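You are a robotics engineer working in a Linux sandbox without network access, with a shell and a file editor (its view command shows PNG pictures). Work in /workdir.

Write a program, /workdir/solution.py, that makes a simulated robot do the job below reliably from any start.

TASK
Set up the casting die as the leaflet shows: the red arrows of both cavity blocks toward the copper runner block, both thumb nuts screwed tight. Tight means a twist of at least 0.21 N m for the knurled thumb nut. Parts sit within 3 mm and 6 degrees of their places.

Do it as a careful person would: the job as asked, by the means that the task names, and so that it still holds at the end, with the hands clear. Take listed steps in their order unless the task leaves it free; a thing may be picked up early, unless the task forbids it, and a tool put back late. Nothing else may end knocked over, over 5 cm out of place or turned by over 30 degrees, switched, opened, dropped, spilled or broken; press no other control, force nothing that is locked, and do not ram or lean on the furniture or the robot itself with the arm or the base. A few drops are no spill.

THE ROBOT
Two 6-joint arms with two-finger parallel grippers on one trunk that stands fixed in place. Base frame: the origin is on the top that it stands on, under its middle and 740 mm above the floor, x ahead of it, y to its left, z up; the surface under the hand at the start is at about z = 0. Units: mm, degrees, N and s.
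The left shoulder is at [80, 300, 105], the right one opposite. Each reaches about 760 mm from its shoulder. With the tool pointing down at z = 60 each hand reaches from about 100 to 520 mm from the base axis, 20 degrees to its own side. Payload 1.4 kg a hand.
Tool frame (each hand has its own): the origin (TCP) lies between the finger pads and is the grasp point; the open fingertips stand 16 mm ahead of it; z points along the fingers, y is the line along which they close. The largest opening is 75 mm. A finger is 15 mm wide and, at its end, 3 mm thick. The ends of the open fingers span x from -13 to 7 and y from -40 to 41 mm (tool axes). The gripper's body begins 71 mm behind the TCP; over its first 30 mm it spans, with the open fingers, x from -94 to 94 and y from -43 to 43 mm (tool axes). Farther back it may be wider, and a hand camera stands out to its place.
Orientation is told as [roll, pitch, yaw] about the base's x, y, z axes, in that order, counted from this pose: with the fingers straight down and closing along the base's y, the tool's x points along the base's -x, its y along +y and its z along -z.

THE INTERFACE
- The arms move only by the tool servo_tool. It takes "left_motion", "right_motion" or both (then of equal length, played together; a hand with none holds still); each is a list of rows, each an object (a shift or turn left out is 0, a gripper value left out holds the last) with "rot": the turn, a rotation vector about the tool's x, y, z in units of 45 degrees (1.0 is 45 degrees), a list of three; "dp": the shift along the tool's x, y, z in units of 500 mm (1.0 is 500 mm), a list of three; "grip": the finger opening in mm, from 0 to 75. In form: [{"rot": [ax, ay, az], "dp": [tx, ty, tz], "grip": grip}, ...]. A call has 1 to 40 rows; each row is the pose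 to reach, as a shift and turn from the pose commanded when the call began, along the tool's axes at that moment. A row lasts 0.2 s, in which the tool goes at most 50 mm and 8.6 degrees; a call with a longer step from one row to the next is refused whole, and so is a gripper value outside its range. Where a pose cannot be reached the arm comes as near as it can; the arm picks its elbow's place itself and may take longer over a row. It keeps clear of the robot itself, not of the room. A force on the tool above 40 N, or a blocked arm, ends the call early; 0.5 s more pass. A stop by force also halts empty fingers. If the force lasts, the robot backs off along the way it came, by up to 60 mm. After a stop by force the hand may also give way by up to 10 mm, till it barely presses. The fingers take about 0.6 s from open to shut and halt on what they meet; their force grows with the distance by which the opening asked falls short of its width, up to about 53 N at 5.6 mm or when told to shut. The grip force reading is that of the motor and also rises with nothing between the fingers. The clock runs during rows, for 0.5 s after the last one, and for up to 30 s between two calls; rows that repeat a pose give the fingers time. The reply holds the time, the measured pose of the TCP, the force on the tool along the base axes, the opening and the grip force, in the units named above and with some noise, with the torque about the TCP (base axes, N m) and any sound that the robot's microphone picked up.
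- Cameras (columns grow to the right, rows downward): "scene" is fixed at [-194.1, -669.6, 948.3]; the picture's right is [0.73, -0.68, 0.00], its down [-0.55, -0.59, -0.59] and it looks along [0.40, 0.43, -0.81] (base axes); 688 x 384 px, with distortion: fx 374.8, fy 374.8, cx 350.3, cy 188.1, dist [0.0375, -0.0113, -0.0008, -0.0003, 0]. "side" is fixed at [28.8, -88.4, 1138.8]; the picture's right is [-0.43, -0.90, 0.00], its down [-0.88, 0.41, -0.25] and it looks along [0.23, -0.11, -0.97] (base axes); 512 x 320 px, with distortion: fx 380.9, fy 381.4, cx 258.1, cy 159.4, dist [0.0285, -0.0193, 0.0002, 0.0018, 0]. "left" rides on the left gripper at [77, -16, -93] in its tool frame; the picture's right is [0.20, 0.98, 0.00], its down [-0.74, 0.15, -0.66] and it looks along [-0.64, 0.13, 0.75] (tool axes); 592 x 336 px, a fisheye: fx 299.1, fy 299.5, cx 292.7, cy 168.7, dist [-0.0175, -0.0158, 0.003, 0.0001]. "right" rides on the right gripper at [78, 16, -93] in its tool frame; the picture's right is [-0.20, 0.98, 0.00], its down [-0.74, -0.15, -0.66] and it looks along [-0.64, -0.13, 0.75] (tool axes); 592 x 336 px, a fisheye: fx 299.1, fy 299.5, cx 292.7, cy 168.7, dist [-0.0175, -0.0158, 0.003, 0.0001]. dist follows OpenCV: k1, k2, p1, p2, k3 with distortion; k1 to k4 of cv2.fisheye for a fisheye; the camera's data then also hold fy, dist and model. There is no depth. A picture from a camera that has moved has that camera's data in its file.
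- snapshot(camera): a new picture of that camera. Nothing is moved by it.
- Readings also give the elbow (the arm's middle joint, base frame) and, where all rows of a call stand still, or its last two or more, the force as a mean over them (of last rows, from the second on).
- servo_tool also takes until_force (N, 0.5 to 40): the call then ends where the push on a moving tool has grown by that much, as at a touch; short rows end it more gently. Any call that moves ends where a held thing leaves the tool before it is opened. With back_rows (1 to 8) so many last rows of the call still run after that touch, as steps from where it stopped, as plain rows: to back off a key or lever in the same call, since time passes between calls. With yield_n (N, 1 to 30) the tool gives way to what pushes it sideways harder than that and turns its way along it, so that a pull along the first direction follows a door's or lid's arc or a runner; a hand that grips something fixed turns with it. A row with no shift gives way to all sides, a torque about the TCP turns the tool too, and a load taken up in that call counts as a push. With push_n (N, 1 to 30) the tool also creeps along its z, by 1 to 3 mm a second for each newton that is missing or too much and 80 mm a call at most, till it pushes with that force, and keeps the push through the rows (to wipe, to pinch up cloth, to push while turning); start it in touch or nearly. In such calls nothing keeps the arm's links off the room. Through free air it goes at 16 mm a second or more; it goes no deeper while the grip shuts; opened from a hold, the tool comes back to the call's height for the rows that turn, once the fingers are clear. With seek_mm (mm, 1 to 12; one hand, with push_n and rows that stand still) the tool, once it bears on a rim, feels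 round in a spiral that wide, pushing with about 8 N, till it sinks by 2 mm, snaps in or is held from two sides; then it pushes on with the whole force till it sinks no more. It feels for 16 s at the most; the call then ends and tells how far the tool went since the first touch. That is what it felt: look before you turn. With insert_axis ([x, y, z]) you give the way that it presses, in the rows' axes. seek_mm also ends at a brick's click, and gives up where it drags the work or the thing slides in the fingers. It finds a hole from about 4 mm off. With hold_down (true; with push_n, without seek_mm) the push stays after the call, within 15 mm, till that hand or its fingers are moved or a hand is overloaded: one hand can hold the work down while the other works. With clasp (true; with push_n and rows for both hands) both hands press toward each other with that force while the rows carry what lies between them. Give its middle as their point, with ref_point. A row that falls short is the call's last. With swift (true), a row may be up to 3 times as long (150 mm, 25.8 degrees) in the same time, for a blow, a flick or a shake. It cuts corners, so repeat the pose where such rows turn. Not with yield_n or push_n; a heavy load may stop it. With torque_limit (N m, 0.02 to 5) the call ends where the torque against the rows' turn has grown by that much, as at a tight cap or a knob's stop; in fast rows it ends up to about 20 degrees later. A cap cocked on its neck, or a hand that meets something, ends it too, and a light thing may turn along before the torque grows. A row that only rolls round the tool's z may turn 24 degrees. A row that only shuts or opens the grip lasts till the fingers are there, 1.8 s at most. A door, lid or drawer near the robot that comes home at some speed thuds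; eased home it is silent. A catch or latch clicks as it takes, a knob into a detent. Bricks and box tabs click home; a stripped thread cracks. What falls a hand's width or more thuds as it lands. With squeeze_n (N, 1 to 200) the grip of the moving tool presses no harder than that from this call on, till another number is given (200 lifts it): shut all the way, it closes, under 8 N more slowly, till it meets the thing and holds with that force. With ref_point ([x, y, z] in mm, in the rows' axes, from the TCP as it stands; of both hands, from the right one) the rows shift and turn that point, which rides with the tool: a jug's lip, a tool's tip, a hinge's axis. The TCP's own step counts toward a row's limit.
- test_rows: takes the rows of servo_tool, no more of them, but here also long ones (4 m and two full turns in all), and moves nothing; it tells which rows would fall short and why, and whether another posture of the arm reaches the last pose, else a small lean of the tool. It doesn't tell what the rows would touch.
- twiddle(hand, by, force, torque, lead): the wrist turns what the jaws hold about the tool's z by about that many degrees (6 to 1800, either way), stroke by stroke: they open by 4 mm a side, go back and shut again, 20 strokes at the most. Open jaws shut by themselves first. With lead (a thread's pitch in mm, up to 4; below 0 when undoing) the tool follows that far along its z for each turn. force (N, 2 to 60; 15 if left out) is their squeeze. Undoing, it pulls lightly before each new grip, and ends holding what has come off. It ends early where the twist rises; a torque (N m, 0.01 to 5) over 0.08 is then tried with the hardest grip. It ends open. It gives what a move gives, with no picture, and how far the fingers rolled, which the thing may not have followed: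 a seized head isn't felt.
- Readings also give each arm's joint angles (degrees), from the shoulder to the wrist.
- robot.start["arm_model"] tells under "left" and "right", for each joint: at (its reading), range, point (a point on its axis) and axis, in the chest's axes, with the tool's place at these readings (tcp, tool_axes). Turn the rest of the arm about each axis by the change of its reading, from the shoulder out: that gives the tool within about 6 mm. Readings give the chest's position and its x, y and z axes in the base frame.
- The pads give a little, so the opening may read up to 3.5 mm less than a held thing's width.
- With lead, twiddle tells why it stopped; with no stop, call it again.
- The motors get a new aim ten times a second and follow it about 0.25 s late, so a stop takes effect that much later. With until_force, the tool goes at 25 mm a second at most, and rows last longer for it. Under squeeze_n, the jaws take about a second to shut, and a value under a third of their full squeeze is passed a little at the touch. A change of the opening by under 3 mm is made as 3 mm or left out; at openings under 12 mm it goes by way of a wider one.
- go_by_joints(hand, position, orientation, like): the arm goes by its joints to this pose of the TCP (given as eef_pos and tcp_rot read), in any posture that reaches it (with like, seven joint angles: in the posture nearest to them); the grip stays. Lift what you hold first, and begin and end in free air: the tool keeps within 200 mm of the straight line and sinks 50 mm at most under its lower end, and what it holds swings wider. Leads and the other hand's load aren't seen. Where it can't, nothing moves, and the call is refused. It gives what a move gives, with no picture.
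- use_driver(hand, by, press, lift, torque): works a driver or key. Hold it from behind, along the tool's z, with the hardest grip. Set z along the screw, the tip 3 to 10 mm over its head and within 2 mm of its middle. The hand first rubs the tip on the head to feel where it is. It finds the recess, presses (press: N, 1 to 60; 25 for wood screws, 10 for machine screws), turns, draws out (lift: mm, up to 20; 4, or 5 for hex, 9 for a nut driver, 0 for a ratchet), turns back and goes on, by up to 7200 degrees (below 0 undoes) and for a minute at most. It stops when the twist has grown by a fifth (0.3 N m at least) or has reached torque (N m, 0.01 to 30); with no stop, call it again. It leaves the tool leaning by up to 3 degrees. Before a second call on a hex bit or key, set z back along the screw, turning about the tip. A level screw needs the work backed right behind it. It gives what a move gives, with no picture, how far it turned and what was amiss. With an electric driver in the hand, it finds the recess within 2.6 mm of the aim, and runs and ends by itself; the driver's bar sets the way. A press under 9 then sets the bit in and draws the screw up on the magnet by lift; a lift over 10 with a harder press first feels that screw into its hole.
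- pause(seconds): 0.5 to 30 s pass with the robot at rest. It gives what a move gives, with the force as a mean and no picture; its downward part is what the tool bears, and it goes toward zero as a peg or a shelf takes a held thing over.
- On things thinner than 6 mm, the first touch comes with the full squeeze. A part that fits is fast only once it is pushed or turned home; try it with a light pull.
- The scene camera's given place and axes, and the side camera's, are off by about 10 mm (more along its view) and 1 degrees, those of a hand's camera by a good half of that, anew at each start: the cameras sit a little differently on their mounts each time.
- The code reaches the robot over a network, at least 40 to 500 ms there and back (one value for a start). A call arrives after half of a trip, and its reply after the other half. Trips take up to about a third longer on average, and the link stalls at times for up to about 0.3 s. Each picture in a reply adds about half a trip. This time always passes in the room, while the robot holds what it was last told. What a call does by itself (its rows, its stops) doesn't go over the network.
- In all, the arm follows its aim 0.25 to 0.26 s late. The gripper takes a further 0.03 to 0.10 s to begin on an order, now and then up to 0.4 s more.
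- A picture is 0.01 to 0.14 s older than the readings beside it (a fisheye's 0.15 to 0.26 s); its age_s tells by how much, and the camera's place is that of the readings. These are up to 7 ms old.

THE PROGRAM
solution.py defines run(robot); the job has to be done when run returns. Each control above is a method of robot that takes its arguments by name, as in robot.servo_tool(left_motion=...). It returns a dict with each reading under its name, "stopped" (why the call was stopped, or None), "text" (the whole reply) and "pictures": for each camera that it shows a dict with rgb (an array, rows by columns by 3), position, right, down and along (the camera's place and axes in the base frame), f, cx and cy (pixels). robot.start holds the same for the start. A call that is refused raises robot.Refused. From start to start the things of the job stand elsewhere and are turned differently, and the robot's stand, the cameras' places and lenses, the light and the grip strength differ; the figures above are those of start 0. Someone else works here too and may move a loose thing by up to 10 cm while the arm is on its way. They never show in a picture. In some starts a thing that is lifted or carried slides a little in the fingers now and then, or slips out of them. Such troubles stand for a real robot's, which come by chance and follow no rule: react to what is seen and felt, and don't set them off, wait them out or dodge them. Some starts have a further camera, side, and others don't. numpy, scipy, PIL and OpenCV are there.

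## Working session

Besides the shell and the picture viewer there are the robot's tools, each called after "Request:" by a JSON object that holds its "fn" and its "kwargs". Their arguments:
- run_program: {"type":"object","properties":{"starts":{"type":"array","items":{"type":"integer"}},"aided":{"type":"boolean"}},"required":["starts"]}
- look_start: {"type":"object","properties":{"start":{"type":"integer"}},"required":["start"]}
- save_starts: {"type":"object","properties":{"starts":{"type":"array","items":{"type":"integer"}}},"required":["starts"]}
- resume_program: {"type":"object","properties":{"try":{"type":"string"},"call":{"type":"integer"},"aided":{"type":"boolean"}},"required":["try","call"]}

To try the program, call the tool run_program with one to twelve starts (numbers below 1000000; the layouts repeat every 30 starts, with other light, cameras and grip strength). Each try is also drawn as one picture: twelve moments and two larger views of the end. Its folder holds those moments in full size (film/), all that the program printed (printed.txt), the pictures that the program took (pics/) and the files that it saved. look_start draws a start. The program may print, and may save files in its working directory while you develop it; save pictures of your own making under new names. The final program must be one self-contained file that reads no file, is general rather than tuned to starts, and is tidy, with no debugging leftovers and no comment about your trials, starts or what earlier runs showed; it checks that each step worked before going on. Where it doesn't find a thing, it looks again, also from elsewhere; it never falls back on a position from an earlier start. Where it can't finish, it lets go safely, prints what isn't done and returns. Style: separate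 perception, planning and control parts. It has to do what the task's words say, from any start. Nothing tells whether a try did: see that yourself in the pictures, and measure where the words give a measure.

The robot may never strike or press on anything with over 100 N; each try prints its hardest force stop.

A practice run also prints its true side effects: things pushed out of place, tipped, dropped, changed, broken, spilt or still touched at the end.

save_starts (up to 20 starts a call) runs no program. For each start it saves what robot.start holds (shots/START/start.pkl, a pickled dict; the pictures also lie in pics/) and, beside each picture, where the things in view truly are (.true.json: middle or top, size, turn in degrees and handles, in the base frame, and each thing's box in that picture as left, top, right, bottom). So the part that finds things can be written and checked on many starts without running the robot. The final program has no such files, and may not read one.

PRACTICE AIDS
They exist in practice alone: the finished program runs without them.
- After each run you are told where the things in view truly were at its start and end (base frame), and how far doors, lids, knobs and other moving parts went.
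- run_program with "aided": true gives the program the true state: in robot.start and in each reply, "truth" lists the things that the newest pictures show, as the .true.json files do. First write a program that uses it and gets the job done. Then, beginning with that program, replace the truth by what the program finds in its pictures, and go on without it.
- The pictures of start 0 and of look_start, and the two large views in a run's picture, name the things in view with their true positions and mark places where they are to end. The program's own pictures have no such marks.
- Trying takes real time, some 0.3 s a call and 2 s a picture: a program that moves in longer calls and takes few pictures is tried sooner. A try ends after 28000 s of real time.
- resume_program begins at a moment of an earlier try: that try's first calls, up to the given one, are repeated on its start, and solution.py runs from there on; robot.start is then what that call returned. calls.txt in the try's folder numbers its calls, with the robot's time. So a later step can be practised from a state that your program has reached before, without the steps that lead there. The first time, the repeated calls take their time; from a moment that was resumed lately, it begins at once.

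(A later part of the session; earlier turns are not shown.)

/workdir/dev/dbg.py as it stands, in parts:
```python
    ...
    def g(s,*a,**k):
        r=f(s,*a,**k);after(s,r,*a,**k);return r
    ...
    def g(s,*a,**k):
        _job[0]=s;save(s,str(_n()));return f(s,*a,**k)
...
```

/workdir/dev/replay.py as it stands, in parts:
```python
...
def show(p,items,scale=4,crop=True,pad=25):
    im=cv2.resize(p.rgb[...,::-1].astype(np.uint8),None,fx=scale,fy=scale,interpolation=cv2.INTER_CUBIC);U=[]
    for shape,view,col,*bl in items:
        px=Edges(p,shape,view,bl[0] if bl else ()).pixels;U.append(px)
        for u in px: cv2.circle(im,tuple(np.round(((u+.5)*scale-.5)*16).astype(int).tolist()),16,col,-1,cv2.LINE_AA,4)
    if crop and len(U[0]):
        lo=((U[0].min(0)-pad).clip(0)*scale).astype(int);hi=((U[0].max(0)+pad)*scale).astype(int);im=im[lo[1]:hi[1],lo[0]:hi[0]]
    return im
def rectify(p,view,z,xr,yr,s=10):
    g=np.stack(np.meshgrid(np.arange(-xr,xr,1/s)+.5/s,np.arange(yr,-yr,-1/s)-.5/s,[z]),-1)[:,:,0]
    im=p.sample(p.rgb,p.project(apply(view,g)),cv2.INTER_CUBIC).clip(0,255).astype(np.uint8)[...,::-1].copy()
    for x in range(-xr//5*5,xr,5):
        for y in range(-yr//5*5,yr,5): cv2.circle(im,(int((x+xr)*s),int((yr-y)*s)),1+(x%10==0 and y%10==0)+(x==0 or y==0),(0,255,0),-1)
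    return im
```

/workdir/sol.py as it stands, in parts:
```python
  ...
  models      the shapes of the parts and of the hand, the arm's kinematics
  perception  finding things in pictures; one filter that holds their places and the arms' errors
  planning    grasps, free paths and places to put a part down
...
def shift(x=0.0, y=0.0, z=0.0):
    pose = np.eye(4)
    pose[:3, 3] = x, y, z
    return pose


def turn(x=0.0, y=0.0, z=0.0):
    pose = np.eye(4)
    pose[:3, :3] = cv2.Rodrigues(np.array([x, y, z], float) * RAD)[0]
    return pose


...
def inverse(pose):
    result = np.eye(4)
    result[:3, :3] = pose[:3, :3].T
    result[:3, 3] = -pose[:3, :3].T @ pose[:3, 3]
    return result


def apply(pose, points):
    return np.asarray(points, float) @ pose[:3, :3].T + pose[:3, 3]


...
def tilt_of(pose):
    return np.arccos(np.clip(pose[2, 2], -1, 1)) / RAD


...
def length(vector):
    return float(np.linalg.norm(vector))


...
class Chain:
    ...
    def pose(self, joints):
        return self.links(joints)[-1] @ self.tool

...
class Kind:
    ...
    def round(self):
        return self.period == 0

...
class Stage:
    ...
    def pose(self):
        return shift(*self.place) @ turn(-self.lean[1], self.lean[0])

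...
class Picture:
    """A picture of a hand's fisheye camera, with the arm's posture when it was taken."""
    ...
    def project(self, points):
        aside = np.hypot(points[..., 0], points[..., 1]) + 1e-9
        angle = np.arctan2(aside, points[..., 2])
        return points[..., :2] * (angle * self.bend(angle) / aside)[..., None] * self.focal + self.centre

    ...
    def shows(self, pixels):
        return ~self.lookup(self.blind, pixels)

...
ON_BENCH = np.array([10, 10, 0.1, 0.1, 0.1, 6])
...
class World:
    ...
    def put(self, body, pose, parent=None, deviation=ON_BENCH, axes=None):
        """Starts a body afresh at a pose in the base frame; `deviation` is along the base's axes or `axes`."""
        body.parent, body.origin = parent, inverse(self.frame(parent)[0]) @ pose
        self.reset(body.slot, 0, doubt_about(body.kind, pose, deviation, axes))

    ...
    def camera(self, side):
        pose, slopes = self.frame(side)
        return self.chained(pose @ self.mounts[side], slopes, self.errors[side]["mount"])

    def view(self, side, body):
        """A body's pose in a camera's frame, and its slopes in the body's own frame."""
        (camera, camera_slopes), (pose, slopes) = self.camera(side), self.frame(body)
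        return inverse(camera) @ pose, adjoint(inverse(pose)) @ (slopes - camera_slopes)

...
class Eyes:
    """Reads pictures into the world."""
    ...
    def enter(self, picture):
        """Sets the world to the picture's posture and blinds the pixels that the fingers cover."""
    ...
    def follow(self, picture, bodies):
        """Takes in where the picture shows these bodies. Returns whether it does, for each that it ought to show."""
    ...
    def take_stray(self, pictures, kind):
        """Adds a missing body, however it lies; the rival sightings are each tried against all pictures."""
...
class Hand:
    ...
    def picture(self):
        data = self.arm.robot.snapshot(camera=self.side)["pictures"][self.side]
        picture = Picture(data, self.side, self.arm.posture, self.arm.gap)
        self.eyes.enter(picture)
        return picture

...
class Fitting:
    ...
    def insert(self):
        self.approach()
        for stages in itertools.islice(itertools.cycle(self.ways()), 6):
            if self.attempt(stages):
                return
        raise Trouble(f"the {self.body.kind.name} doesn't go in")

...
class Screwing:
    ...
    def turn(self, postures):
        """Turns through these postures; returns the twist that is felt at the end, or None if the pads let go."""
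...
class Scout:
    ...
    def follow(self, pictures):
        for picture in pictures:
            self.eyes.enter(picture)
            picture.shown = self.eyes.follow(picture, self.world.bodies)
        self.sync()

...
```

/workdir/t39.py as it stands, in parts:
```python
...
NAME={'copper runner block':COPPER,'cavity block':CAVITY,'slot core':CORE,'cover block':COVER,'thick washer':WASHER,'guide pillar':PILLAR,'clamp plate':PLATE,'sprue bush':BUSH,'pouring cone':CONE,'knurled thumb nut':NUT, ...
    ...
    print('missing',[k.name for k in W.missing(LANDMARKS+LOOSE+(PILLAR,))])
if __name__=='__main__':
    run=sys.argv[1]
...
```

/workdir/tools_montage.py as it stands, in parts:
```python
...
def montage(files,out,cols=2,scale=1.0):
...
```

```bash
cd /workdir && cat > t62.py <<'E'
from t39 import *
import time
def cases(run):
    for n in sorted(int(f.split('ck_d')[1][:-4]) for f in glob.glob(f'runs/{run}/ck_d*.pkl')):
        r,(job,b,meta)=at(run,f'd{n}');snaps=[o for nm,k,o in r.log[:n] if nm=='snapshot'][-len(meta):] if meta else []
        pics=[Picture({**o['pictures'][s],'rgb':cv2.imdecode(o['pictures'][s]['rgb'],1)},s,po,g) for o,(s,po,g) in zip(snaps,meta)]
        yield n,job,b,pics,[t for o in snaps for t in o.get('truth',[]) if NAME.get(t['name']) is b.kind]
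if __name__=='__main__':
  ims=[]
  for run in sys.argv[1:]:
    done={}
    for n,job,b,pics,T in cases(run):
        W=job.world;E=job.scout.eyes;t0=time.process_time()
        for o in list(W.bodies):
            if o.slot.start in done:
                if done[o.slot.start] is None: W.bodies.remove(o)
                else: W.put(o,done[o.slot.start],None,ON_BENCH*.2)
        job.scout.follow(pics);V=[];tr=Eyes.trial
        def trial(s,x,p): v=tr(s,x,p);V.append((round(v[0]),round(v[1],2),x.rest));return v
        Eyes.trial=trial;f=E.take_stray(pics,b.kind);Eyes.trial=tr
        if f: job.scout.follow(pics)
        done[b.slot.start]=f and W.pose(f);m=apply(W.pose(f),f.kind.middle) if f else b.origin[:3,3]
        t=min(T,key=lambda t:length(t['centre']-m),default=None)
        if t and n==0: print(t)
        print(len(ims),run[-2:],n,b.kind.name[-9:],t and (t['centre'][2],t.get('size')),'->',f and ((m-t['centre']).round() if t else '?',round(tilt_of(W.pose(f)))),*[f'{a}/{c}{r}'.replace(' ','') for a,c,r in sorted(V,reverse=True)[:4]],f'{time.process_time()-t0:.0f}s',flush=True)
        best=None
        for p in pics:
            E.enter(p);c=apply(inverse(W.camera(p.side)[0]),m if f or not t else t['centre']);u=p.project(c)
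            if c[2]>0 and p.shows(u) and (best is None or length(u-p.centre)<best[0]): best=(length(u-p.centre),p,u,W.view(p.side,f)[0] if f else None)
        im=np.zeros((130,260,3),np.uint8)
        if best:
            _,p,u,v=best;h=int(np.clip(length(b.kind.size)*.75,26,60));x,y=u.astype(int)+60
            for k,items in enumerate(([],[(b.kind.shape,v,(0,255,0))] if f else [])):
                a=np.pad(show(p,items,3,False),((180,180),(180,180),(0,0)));im[:,k*130:k*130+130]=cv2.resize(a[(y-h)*3:(y+h)*3,(x-h)*3:(x+h)*3],(130,130),interpolation=cv2.INTER_AREA)
        cv2.putText(im,str(len(ims)),(2,12),0,.45,(255,255,255));ims.append(im)
  montage(ims,'v/g.png',6,1)
E
python3 - <<'E'
import sys;sys.path.insert(0,'/workdir')
from t62 import *
n,job,b,pics,T=next(cases('041_start61'));print(T[0])
E
sleep 420; cat t61.out
```

```text
{'name': 'knurled thumb nut', 'centre': [137.0, 90.0, 7.0], 'size': [29.0, 29.0, 14.0], 'yaw': 9.0, 'tilt': 180, 'foot_top_z': [0.0, 14.0]}
034_start30 29 [0.5 0.9 1. ] chi 20 9 [] 29s
034_start31 30 [0.5 0.7 0.7] chi 11 13 [] 29s
034_start32 27 [0.5 1.  1.2] chi 10 12 [] 28s
034_start33 31 [0.7 1.4 1.5] chi 28 16 [] 28s
034_start34 61 [0.5 0.8 1.8] chi 14 3 ['pouring cone'] 33s
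034_start35 26 [0.4 0.9 0.9] chi 9 18 [] 26s
034_start36 30 [0.4 0.6 0.7] chi 22 21 [] 29s
034_start37 26 [0.5 0.7 1. ] chi 13 12 [] 25s
034_start38 26 [0.4 0.6 0.7] chi 4 5 [] 25s
034_start39 28 [0.5 0.8 1. ] chi 5 6 [] 25s
034_start40 28 [0.5 0.9 1. ] chi 6 8 [] 27s
034_start41 32 [0.4 0.6 1. ] chi 7 9 [] 31s
035_start42 30 [0.5 0.7 0.8] chi 10 16 [] 27s
035_start43 27 [0.5 0.7 0.7] chi 11 8 [] 29s
035_start44 27 [0.5 1.5 1.5] chi 13 18 [] 27s
035_start45 29 [ 0.4  0.9 49.8] chi 12 10 [] 27s
035_start46 27 [0.3 0.6 0.8] chi 9 5 [] 27s
035_start47 26 [0.4 0.8 0.9] chi 4 8 [] 24s
035_start48 27 [0.5 1.1 1.4] chi 11 9 [] 26s
035_start49 31 [0.4 0.8 1. ] chi 8 14 [] 29s
035_start50 26 [0.3 0.7 0.8] chi 10 16 [] 27s
035_start51 30 [0.6 0.9 1.2] chi 9 10 [] 27s
035_start52 28 [0.3 0.7 0.7] chi 5 12 [] 27s
035_start53 32 [0.5 0.9 1.2] chi 5 3 [] 33s
036_start54 31 [0.5 0.7 0.7] chi 8 10 [] 30s
036_start55 29 [0.3 0.7 0.8] chi 8 8 [] 30s
036_start56 31 [0.4 0.8 1. ] chi 10 10 [] 31s
036_start57 30 [0.5 1.  1.1] chi 15 24 [] 26s
036_start58 26 [0.4 0.5 1. ] chi 9 7 [] 28s
036_start59 31 [0.7 0.9 1. ] chi 19 13 [] 31s
```

```bash
cd /workdir && sed -i "s/t and (t\['centre'\]\[2\],t.get('size'))/t and (int(t['centre'][2]),t.get('tilt',0))/" t62.py && sleep 100; tail -12 t61.out; export OMP_NUM_THREADS=1 OPENBLAS_NUM_THREADS=1; timeout 450 python3 t62.py 041_start61 041_start65 041_start71 | sed 's/array(//;s/np.float64//g'
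```

```text
036_start55 29 [0.3 0.7 0.8] chi 8 8 [] 30s
036_start56 31 [0.4 0.8 1. ] chi 10 10 [] 31s
036_start57 30 [0.5 1.  1.1] chi 15 24 [] 26s
036_start58 26 [0.4 0.5 1. ] chi 9 7 [] 28s
036_start59 31 [0.7 0.9 1. ] chi 19 13 [] 31s
042_start63 31 [0.6 1.4 2.4] chi 25 13 [] 27s
042_start66 30 [0.4 0.8 1. ] chi 17 25 [] 29s
042_start68 26 [0.4 0.7 0.9] chi 4 9 [] 29s
042_start69 28 [0.5 0.7 0.8] chi 5 10 [] 30s
042_start74 27 [0.4 1.2 1.4] chi 14 13 [] 26s
042_start76 27 [0.3 0.6 0.8] chi 3 2 [] 29s
042_start77 27 [0.6 0.8 0.9] chi 9 7 [] 26s
0 61 107 thumb nut (7, 180) -> ([6., 1., 0.]), 180) 50/0.6(180,0) 32/0.56(0,0) -7/0.25(90,0) 1s
1 61 138 thumb nut (7, 180) -> ([7., 2., 0.]), 180) 58/0.65(180,0) 39/0.6(0,0) 3/0.32(90,0) 2/0.31(90,0) 1s
2 61 167 ck washer (6, 180) -> ([ 4.,  2., -0.]), 0) 46/0.62(0,0) 3/0.33(90,0) 2/0.33(90,0) -2/0.21(90,0) 1s
3 61 185 ck washer None -> ('?', 0) 44/0.66(0,0) 44/0.66(0,0) 9/0.41(90,0) 8/0.41(90,0) 2s
4 61 204 slot core None -> ('?', 90) 50/0.68(0,90) 42/0.62(0,90) 23/0.41(0,0) 12/0.4(180,0) 1s
5 61 234 slot core None -> ('?', 90) 66/0.61(0,90) 52/0.54(0,90) 32/0.48(180,0) 20/0.37(0,0) 1s
6 61 253 prue bush None -> ('?', 60) 40/0.51(60,0) 1/0.3(90,0) -4/0.28(180,0) -5/0.28(0,0) 2s
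7 61 274 ring cone None -> ('?', 59) 78/0.6(59,0) 11/0.36(59,0) 1/0.3(0,0) -5/0.27(180,0) 3s
8 61 293 de pillar None -> ('?', 90) 21/0.49(90,0) 1s
9 61 312 de pillar None -> ('?', 90) 17/0.59(90,0) 12/0.45(90,0) 10/0.47(90,0) 9/0.39(90,0) 2s
10 61 334 ner block None -> ('?', 90) 61/0.58(90,0) 53/0.59(90,0) 26/0.42(90,0) 19/0.4(90,0) 1s
11 61 364 ity block None -> ('?', 0) 188/0.7(0,0) 78/0.58(180,0) 13/0.42(0,-90) 11/0.34(0,90) 4s
12 61 393 ver block None -> ('?', 0) 118/0.64(0,0) 2/0.31(90,0) -12/0.27(0,0) -13/0.26(0,90) 2s
13 65 97 thumb nut (7, 180) -> ([-6.,  2.,  0.]), 180) 58/0.55(180,0) 34/0.49(0,0) -6/0.26(90,0) -8/0.26(90,0) 1s
14 65 120 ck washer (6, 180) -> ([-6.,  3., -0.]), 0) 31/0.64(0,0) -1/0.28(90,0) 1s
15 65 150 ck washer (6, 0) -> ([-7.,  3., -0.]), 0) 22/0.53(0,0) 21/0.52(0,0) 2/0.33(90,0) 1/0.31(90,0) 1s
16 65 180 slot core (10, 0) -> ([-8.,  2., -0.]), 0) 70/0.54(0,0) 46/0.56(180,0) 9/0.34(0,90) 8/0.33(0,90) 2s
17 65 202 ring cone (16, 57) -> ([-9.,  4.,  0.]), 59) 69/0.51(59,0) -14/0.26(0,0) -24/0.22(180,0) -24/0.22(180,0) 2s
18 65 219 de pillar (5, 90) -> ([-187.,  183.,   -0.]), 90) 4/0.57(90,0) 4/0.37(90,0) 1s
19 65 238 de pillar (5, 90) -> ([-7.,  4., -0.]), 90) 14/0.61(90,0) 3/0.36(90,0) -2/0.23(90,0) 1s
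20 65 260 ner block (14, 90) -> ([-6.,  3., -0.]), 90) 70/0.62(90,0) 63/0.58(90,0) 14/0.35(0,0) 7/0.34(180,0) 2s
21 65 283 ity block (10, 0) -> ([-6.,  3., -0.]), 0) 173/0.67(0,0) 67/0.54(180,0) -1/0.3(90,0) -5/0.29(0,90) 3s
22 65 303 ver block (6, 0) -> ([-9.,  2.,  0.]), 0) 99/0.52(0,0) 1s
23 71 102 thumb nut None -> ('?', 180) 46/0.59(180,0) 35/0.59(0,0) 0/0.3(90,0) -5/0.27(90,0) 1s
24 71 122 thumb nut None -> ('?', 180) 65/0.59(180,0) 50/0.6(0,0) -3/0.28(90,0) -3/0.28(90,0) 1s
25 71 151 ck washer None -> ('?', 0) 43/0.61(0,0) 4/0.34(90,0) 3/0.33(90,0) 0/0.3(90,0) 1s
26 71 174 ck washer None -> ('?', 90) 24/0.53(90,0) 8/0.4(0,0) 3/0.38(0,0) 3/0.34(90,0) 2s
27 71 193 slot core None -> ('?', 90) 81/0.66(0,90) 64/0.58(0,90) 36/0.5(180,0) 20/0.36(0,0) 2s
28 71 214 slot core None -> ('?', 0) 91/0.61(0,0) 42/0.54(180,0) 28/0.43(0,90) 20/0.39(0,90) 2s
29 71 232 prue bush None -> ('?', 90) 58/0.59(90,0) -13/0.24(60,0) -16/0.22(60,0) -20/0.22(0,0) 1s
30 71 261 ring cone None -> ('?', 59) 86/0.58(59,0) -6/0.28(0,0) -8/0.28(0,0) -8/0.28(0,0) 2s
31 71 283 de pillar None -> ('?', 90) 35/0.5(90,0) 11/0.47(90,0) 6/0.39(90,0) 4/0.43(90,0) 1s
32 71 312 de pillar None -> ('?', 90) 10/0.4(90,0) 7/0.39(90,0) 4/0.41(90,0) 2s
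33 71 332 ner block None -> ('?', 0) 94/0.62(0,0) 62/0.6(180,0) 9/0.34(90,0) 4/0.32(0,90) 2s
34 71 362 ity block None -> ('?', 0) 176/0.69(0,0) 100/0.68(180,0) 29/0.47(180,0) 22/0.38(0,90) 4s
```

View /workdir/v/g.png

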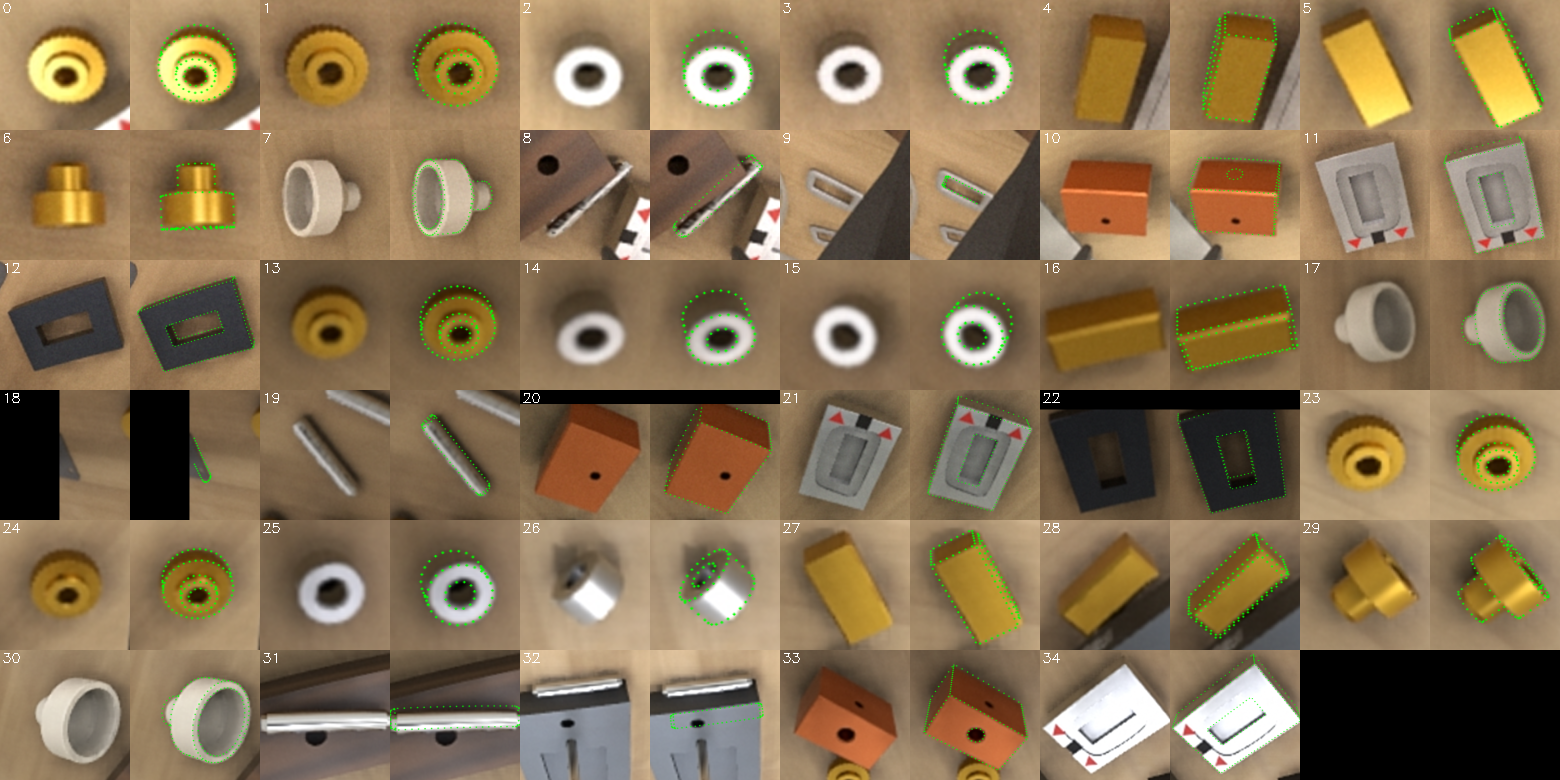

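```bash
cd /workdir && grep -n "another\|def ok\|def oracle" -A2 dev/x9*.py | head -20; cat > t63.py <<'E'
from t62 import *
ims=[]
for run,N in (('041_start71',332),('041_start65',260),('041_start61',334)):
    for n,job,b,pics,T in cases(run):
        if n!=N: continue
        W=job.world;E=job.scout.eyes;job.scout.follow(pics);f=E.take_stray(pics,b.kind);job.scout.follow(pics);c=[]
        for p in pics:
            E.enter(p);v=W.view(p.side,f)[0];e=inverse(v)[:3,3]
            for s in (1,-1): c.append((s*e[0]/length(e),s,p,v))
        _,s,p,v=max(c,key=lambda x:x[0]);ims.append(rectify(p,v@shift(14*s,0,19)@turn(z=90*s)@turn(x=90),0,30,25,6))
montage(ims,'v/f.png',3,1)
E
python3 t63.py
```

```text
dev/x9.py:16:                if 'no clear' in text or ('short' in text and 'another posture' not in text):
dev/x9.py-17-                    short.append(i)
dev/x9.py-18-                    if i==0: break
--
dev/x9b.py:35:                if 'no clear' in text or ('short' in text and 'another posture' not in text):
dev/x9b.py-36-                    short.append(i)
dev/x9b.py-37-                    if i==0: break
```

View /workdir/v/f.png

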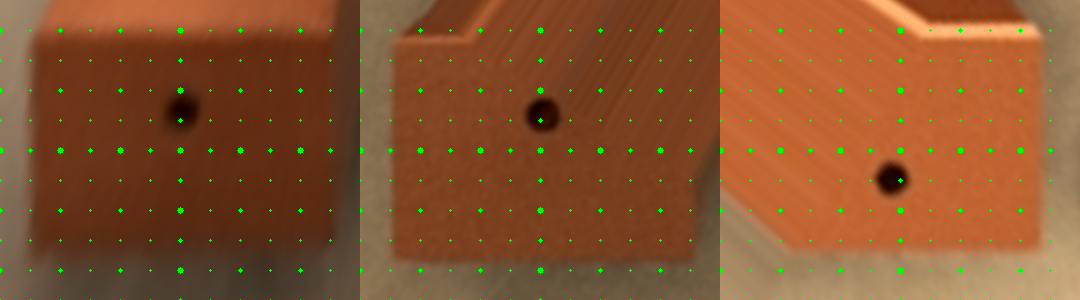

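```bash
cd /workdir && wc -l src/* && cat src/24_kinds.py src/26_die.py
```

```text
    35 src/00_head.py
    86 src/10_geometry.py
    90 src/20_chain.py
   255 src/22_shapes.py
    73 src/24_kinds.py
    88 src/26_die.py
    97 src/30_picture.py
   131 src/32_match.py
   227 src/34_world.py
    93 src/36_finder.py
   266 src/38_eyes.py
    61 src/39_bench.py
    96 src/50_space.py
   227 src/52_planner.py
   168 src/60_arm.py
   160 src/62_hand.py
    87 src/64_fitting.py
   132 src/66_screwing.py
   130 src/68_scout.py
   156 src/70_job.py
  2658 total
@dataclass(eq=False)
class Kind:
    """A sort of thing on the bench. Its frame is at the middle of its foot, x along the die."""
    name: str
    shape: Shape
    count: int
    colour: str
    size: tuple
    period: float                # the turn about z after which it looks the same; 0 if it is round
    weight: float = 0.0
    grip_height: float = 0.0     # where the pads take it, above its foot
    bite: float = 0.0            # how far the fingertips reach past that point
    closings: tuple = (0,)       # the turns of the hand in which it can be taken; 0 closes along its y
    rests: tuple = ((0, 0),)     # the tilts about y and x in which it may lie, the usual ones first
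    usual: int = 1               # how many of them need no fall
    tipping: float = 14.0        # let go at up to this tilt, it drops onto its foot
    reversible: bool = False     # whether it looks the same upside down
    least_support: float = 0.4   # the share of its edges that a picture has to bear out

    @property
    def round(self):
        return self.period == 0

    @property
    def middle(self):
        return np.array([0, 0, self.size[2] / 2])

    def equivalents(self, pose):
        """The poses that look the same as this one."""
        flips = [np.eye(4)] + [shift(z=self.size[2]) @ turn(y=180)] * self.reversible
        return [pose @ flip @ turn(z=angle) for flip in flips for angle in np.arange(0, 360, self.period or 15)]

    def on_floor(self, pose, floor=0.0):
        """A pose raised or lowered till the thing touches the floor."""
        return shift(z=floor - apply(pose, self.shape.corners)[:, 2].min()) @ pose

    def resting(self, rest, x, y, yaw, floor=0.0):
        """Its pose when it lies in one of its rests (tilts about y and x), its middle over x, y."""
        return self.on_floor(flat(x, y, yaw) @ turn(y=rest[0]) @ turn(x=rest[1]) @ shift(*-self.middle), floor)

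    def lookalikes(self, rest, pose):
        """The poses in a rest that have the outline of this one."""
        if self.round or self.reversible or rest[0] == 180 or not any(rest):
            return [pose]
        middle = apply(pose, self.middle)
        return [pose, shift(*middle) @ turn(z=180) @ shift(*-middle) @ pose]


BLOCK_RESTS = ((0, 0), (0, 90), (90, 0), (180, 0))

BOLSTER = Kind("bolster", bolster_shape(), 1, "grey", (270, 90, 22), 180)
STAND = Kind("pin stand", stand_shape(), 1, "brown", (220, 52, 22), 180)
PLATE = Kind("clamp plate", plate_shape(), 1, "blue", (264, 52, 12), 180, 5.0, 7.5, 4.5,
             rests=BLOCK_RESTS[:1], reversible=True)
COPPER = Kind("copper runner block", copper_shape(), 1, "copper", (28, 50, 38), 180, 5.0, 29, 9, (0, 90), BLOCK_RESTS)
CAVITY = Kind("cavity block", cavity_shape(), 2, "pale", (69.8, 49.4, 20), 360, 5.2, 14.5, 5, (0, 180),
              BLOCK_RESTS + ((0, -90), (-90, 0)))
CORE = Kind("slot core", core_shape(), 2, "brass", (37.4, 15.4, 19), 180, 0.9, 14, 4, (0, 90), BLOCK_RESTS)
COVER = Kind("cover block", cover_shape(), 2, "dark", (69.1, 49.8, 12), 180, 2.6, 7.5, 4,
             rests=BLOCK_RESTS[:3], reversible=True)
PILLAR = Kind("guide pillar", turned_shape([(4, 0, 2, 5), (5, 2, 60, 5), (5, 60, 62, 4)]), 2, "pale",
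              (10, 10, 62), 0, 0.4, 52, 8, rests=((90, 0),), reversible=True, least_support=0.33)
BUSH = Kind("sprue bush", turned_shape([(7, 0, 11.5, 7), (13.7, 11.5, 24, 13.7)], 9.7), 1, "brass",
            (27.4, 27.4, 24), 0, 0.5, 18.5, 3.5, rests=((0, 0), (90, 0), (60, 0), (180, 0)), usual=3, tipping=9)
CONE = Kind("pouring cone", turned_shape([(8.3, 0, 12, 8.3), (20.7, 20.7, 36, 20.7)], 17.2), 1, "pale",
            (41.4, 41.4, 36), 0, 0.5, 29, 7, rests=((0, 0), (90, 0), (59, 0), (180, 0)), usual=3, tipping=7)
WASHER = Kind("thick washer", turned_shape([(9.9, 0, 11.7, 9.9)], 4.5, 4.5), 2, "pale", (19.8, 19.8, 11.7), 0, 0.2, 7.5, 4,
              rests=((0, 0), (90, 0)), reversible=True, least_support=0.37)
NUT = Kind("thumb nut", turned_shape([(7.5, 0, 5, 7.5), (14.7, 5, 14, 14.7)], 4.4, 4.4), 2, "brass",
           (29, 29, 14), 0, 0.5, 9, 5.5, rests=((0, 0), (90, 0), (180, 0)))

LANDMARKS = (BOLSTER, PLATE, STAND)
LOOSE = (COPPER, CAVITY, CORE, COVER, BUSH, CONE, WASHER, NUT)
# ======================================================================================
# Models: the die
# ======================================================================================


@dataclass
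class Stage:
    """A moment of fitting a part, told in the frame of its seat."""
    place: tuple
    lean: tuple = (0, 0)         # how far its sides toward x and y are lowered, in degrees
    push: tuple = (0, 0, 0)
    stay: int = 0
    ceiling: float = np.inf      # a part that is still higher than this afterwards is caught on something

    @property
    def pose(self):
        return shift(*self.place) @ turn(-self.lean[1], self.lean[0])

    def mapped(self, matrix, lean_share):
        return replace(self, place=(*matrix @ self.place[:2], self.place[2]), lean=lean_share * matrix @ self.lean,
                       push=(*matrix @ self.push[:2], self.push[2]))


def entry(height, lean, slide, back=2.0):
    """The fits are close and have no lead-in. So the part comes down leaning and a little short of its
    place, its low edge dips in, and it is slid on till the walls have lined it up."""
    return [Stage((*-back * np.sign(slide), height - 3.5), lean, stay=1),
            Stage((0, 0, height - 2), lean, (*slide, -2.5), 6)]


def upright(height, slide=(0, 0)):
    return [Stage((0, 0, height), (0, 0), (*slide, -2.5), 2, height + 3.5)]


def home(ceiling=1.8):
    return [Stage((0, 0, 0), (0, 0), (0, 0, -5), 4, ceiling)]


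def centred():
    """The end of a loose fit, where nothing but the hand keeps the part in the middle."""
    return home(np.inf) + [Stage((0, 0, 0), (0, 0), (0, 0, -0.7), 4, 3)]


EITHER_SIDE = [np.diag([1, y]) for y in (1, -1)]
ANY_CORNER = [np.diag([x, y]) for x in (1, -1) for y in (1, -1)]
ANY_WAY = [turn(z=angle)[:2, :2] for angle in range(0, 360, 45)]


@dataclass(eq=False)
class Seat:
    """A part's place on the bolster. Its x points toward the middle of the die."""
    kind: Kind
    x: float
    z: float
    lane: list                   # points that lead down to just over the die
    stages: list
    variants: list               # the mirrorings and turns in which the stages can be played
    body: object = None

    @property
    def pose(self):
        return flat(self.x, 0, 180 if self.x > 0 else 0, self.z)


def leaflet():
    """The steps of the leaflet after the bolster, each with the seats that it fills."""
    def pair(kind, x, *more):
        return [Seat(kind, x, *more), Seat(kind, -x, *more)]

    against_copper = [Stage((0, -2, 11), (0, 5), (1, 0, 0), 2), Stage((0, -2, 5), (0, 5), (1, 0, -1.5)),
                      Stage((0, 0, 4), (0, 5), (0.7, 2, -2.5), 6)]
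    onto_stud = entry(30, (-12, 0), (1.0, 0), 2.0) + upright(24, (0.5, 0))
    return [
        [Seat(COPPER, 0, 10, [(0, 0, 40), (0, 0, 22)],
              entry(12, (8, 5), (0.5, 2)) + entry(6, (8, 1), (2, 0.5), 1.0) + upright(1, (1, 0)) + home(), ANY_CORNER)],
        pair(CAVITY, 49.5, 16, [(14, 0, 56), (-4, 0, 44), (-4, 0, 17)], against_copper + upright(1) + home(), EITHER_SIDE),
        pair(CORE, 49.5, 28, [(0, 0, 38), (0, 0, 18)],
             entry(5.8, (4, 10), (1.3, 1.3), 1.5) + upright(1, (0.5, 0.5)) + home(), ANY_CORNER),
        pair(COVER, 49.5, 36, [(9, 0, 34), (0, 0, 22)], [Stage((-0.5, 0, 9), (-3.5, 0), (0, 0, -2), 4)] + home(), EITHER_SIDE[:1]),
        pair(PILLAR, PILLAR_X, 6, [(-10, 0, 42), (0, 0, 26)],
             entry(16, (10, 0), (1.0, 0), 2.0) + upright(10, (0.5, 0)) + home(4), ANY_WAY),
        [Seat(PLATE, 0, 48, [(0, 0, 62), (0, 0, 52)],
              entry(42, (0, -9), (0, 2), 1.5) + upright(34, (0, 0.7)) + upright(15) + home(), EITHER_SIDE)],
        [Seat(BUSH, 0, 48, [(0, 0, 45), (0, 0, 21)], entry(12, (8, 0), (0.7, 0), 1.0) + upright(5) + centred(), ANY_WAY)],
        [Seat(CONE, 0, 65, [(0, 0, 38), (0, 0, 17)], entry(7, (6, 0), (0.7, 0), 1.0) + upright(1) + centred(), ANY_WAY)],
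        pair(WASHER, STUD_X, 60, [(0, 0, 50), (0, 0, 39)], onto_stud + centred(), ANY_WAY),
        pair(NUT, STUD_X, 72, [(0, 0, 38), (0, 0, 27)], entry(18, (-10, 0), (1.0, 0), 2.0) + upright(12) + upright(6.5), ANY_WAY),
    ]
```

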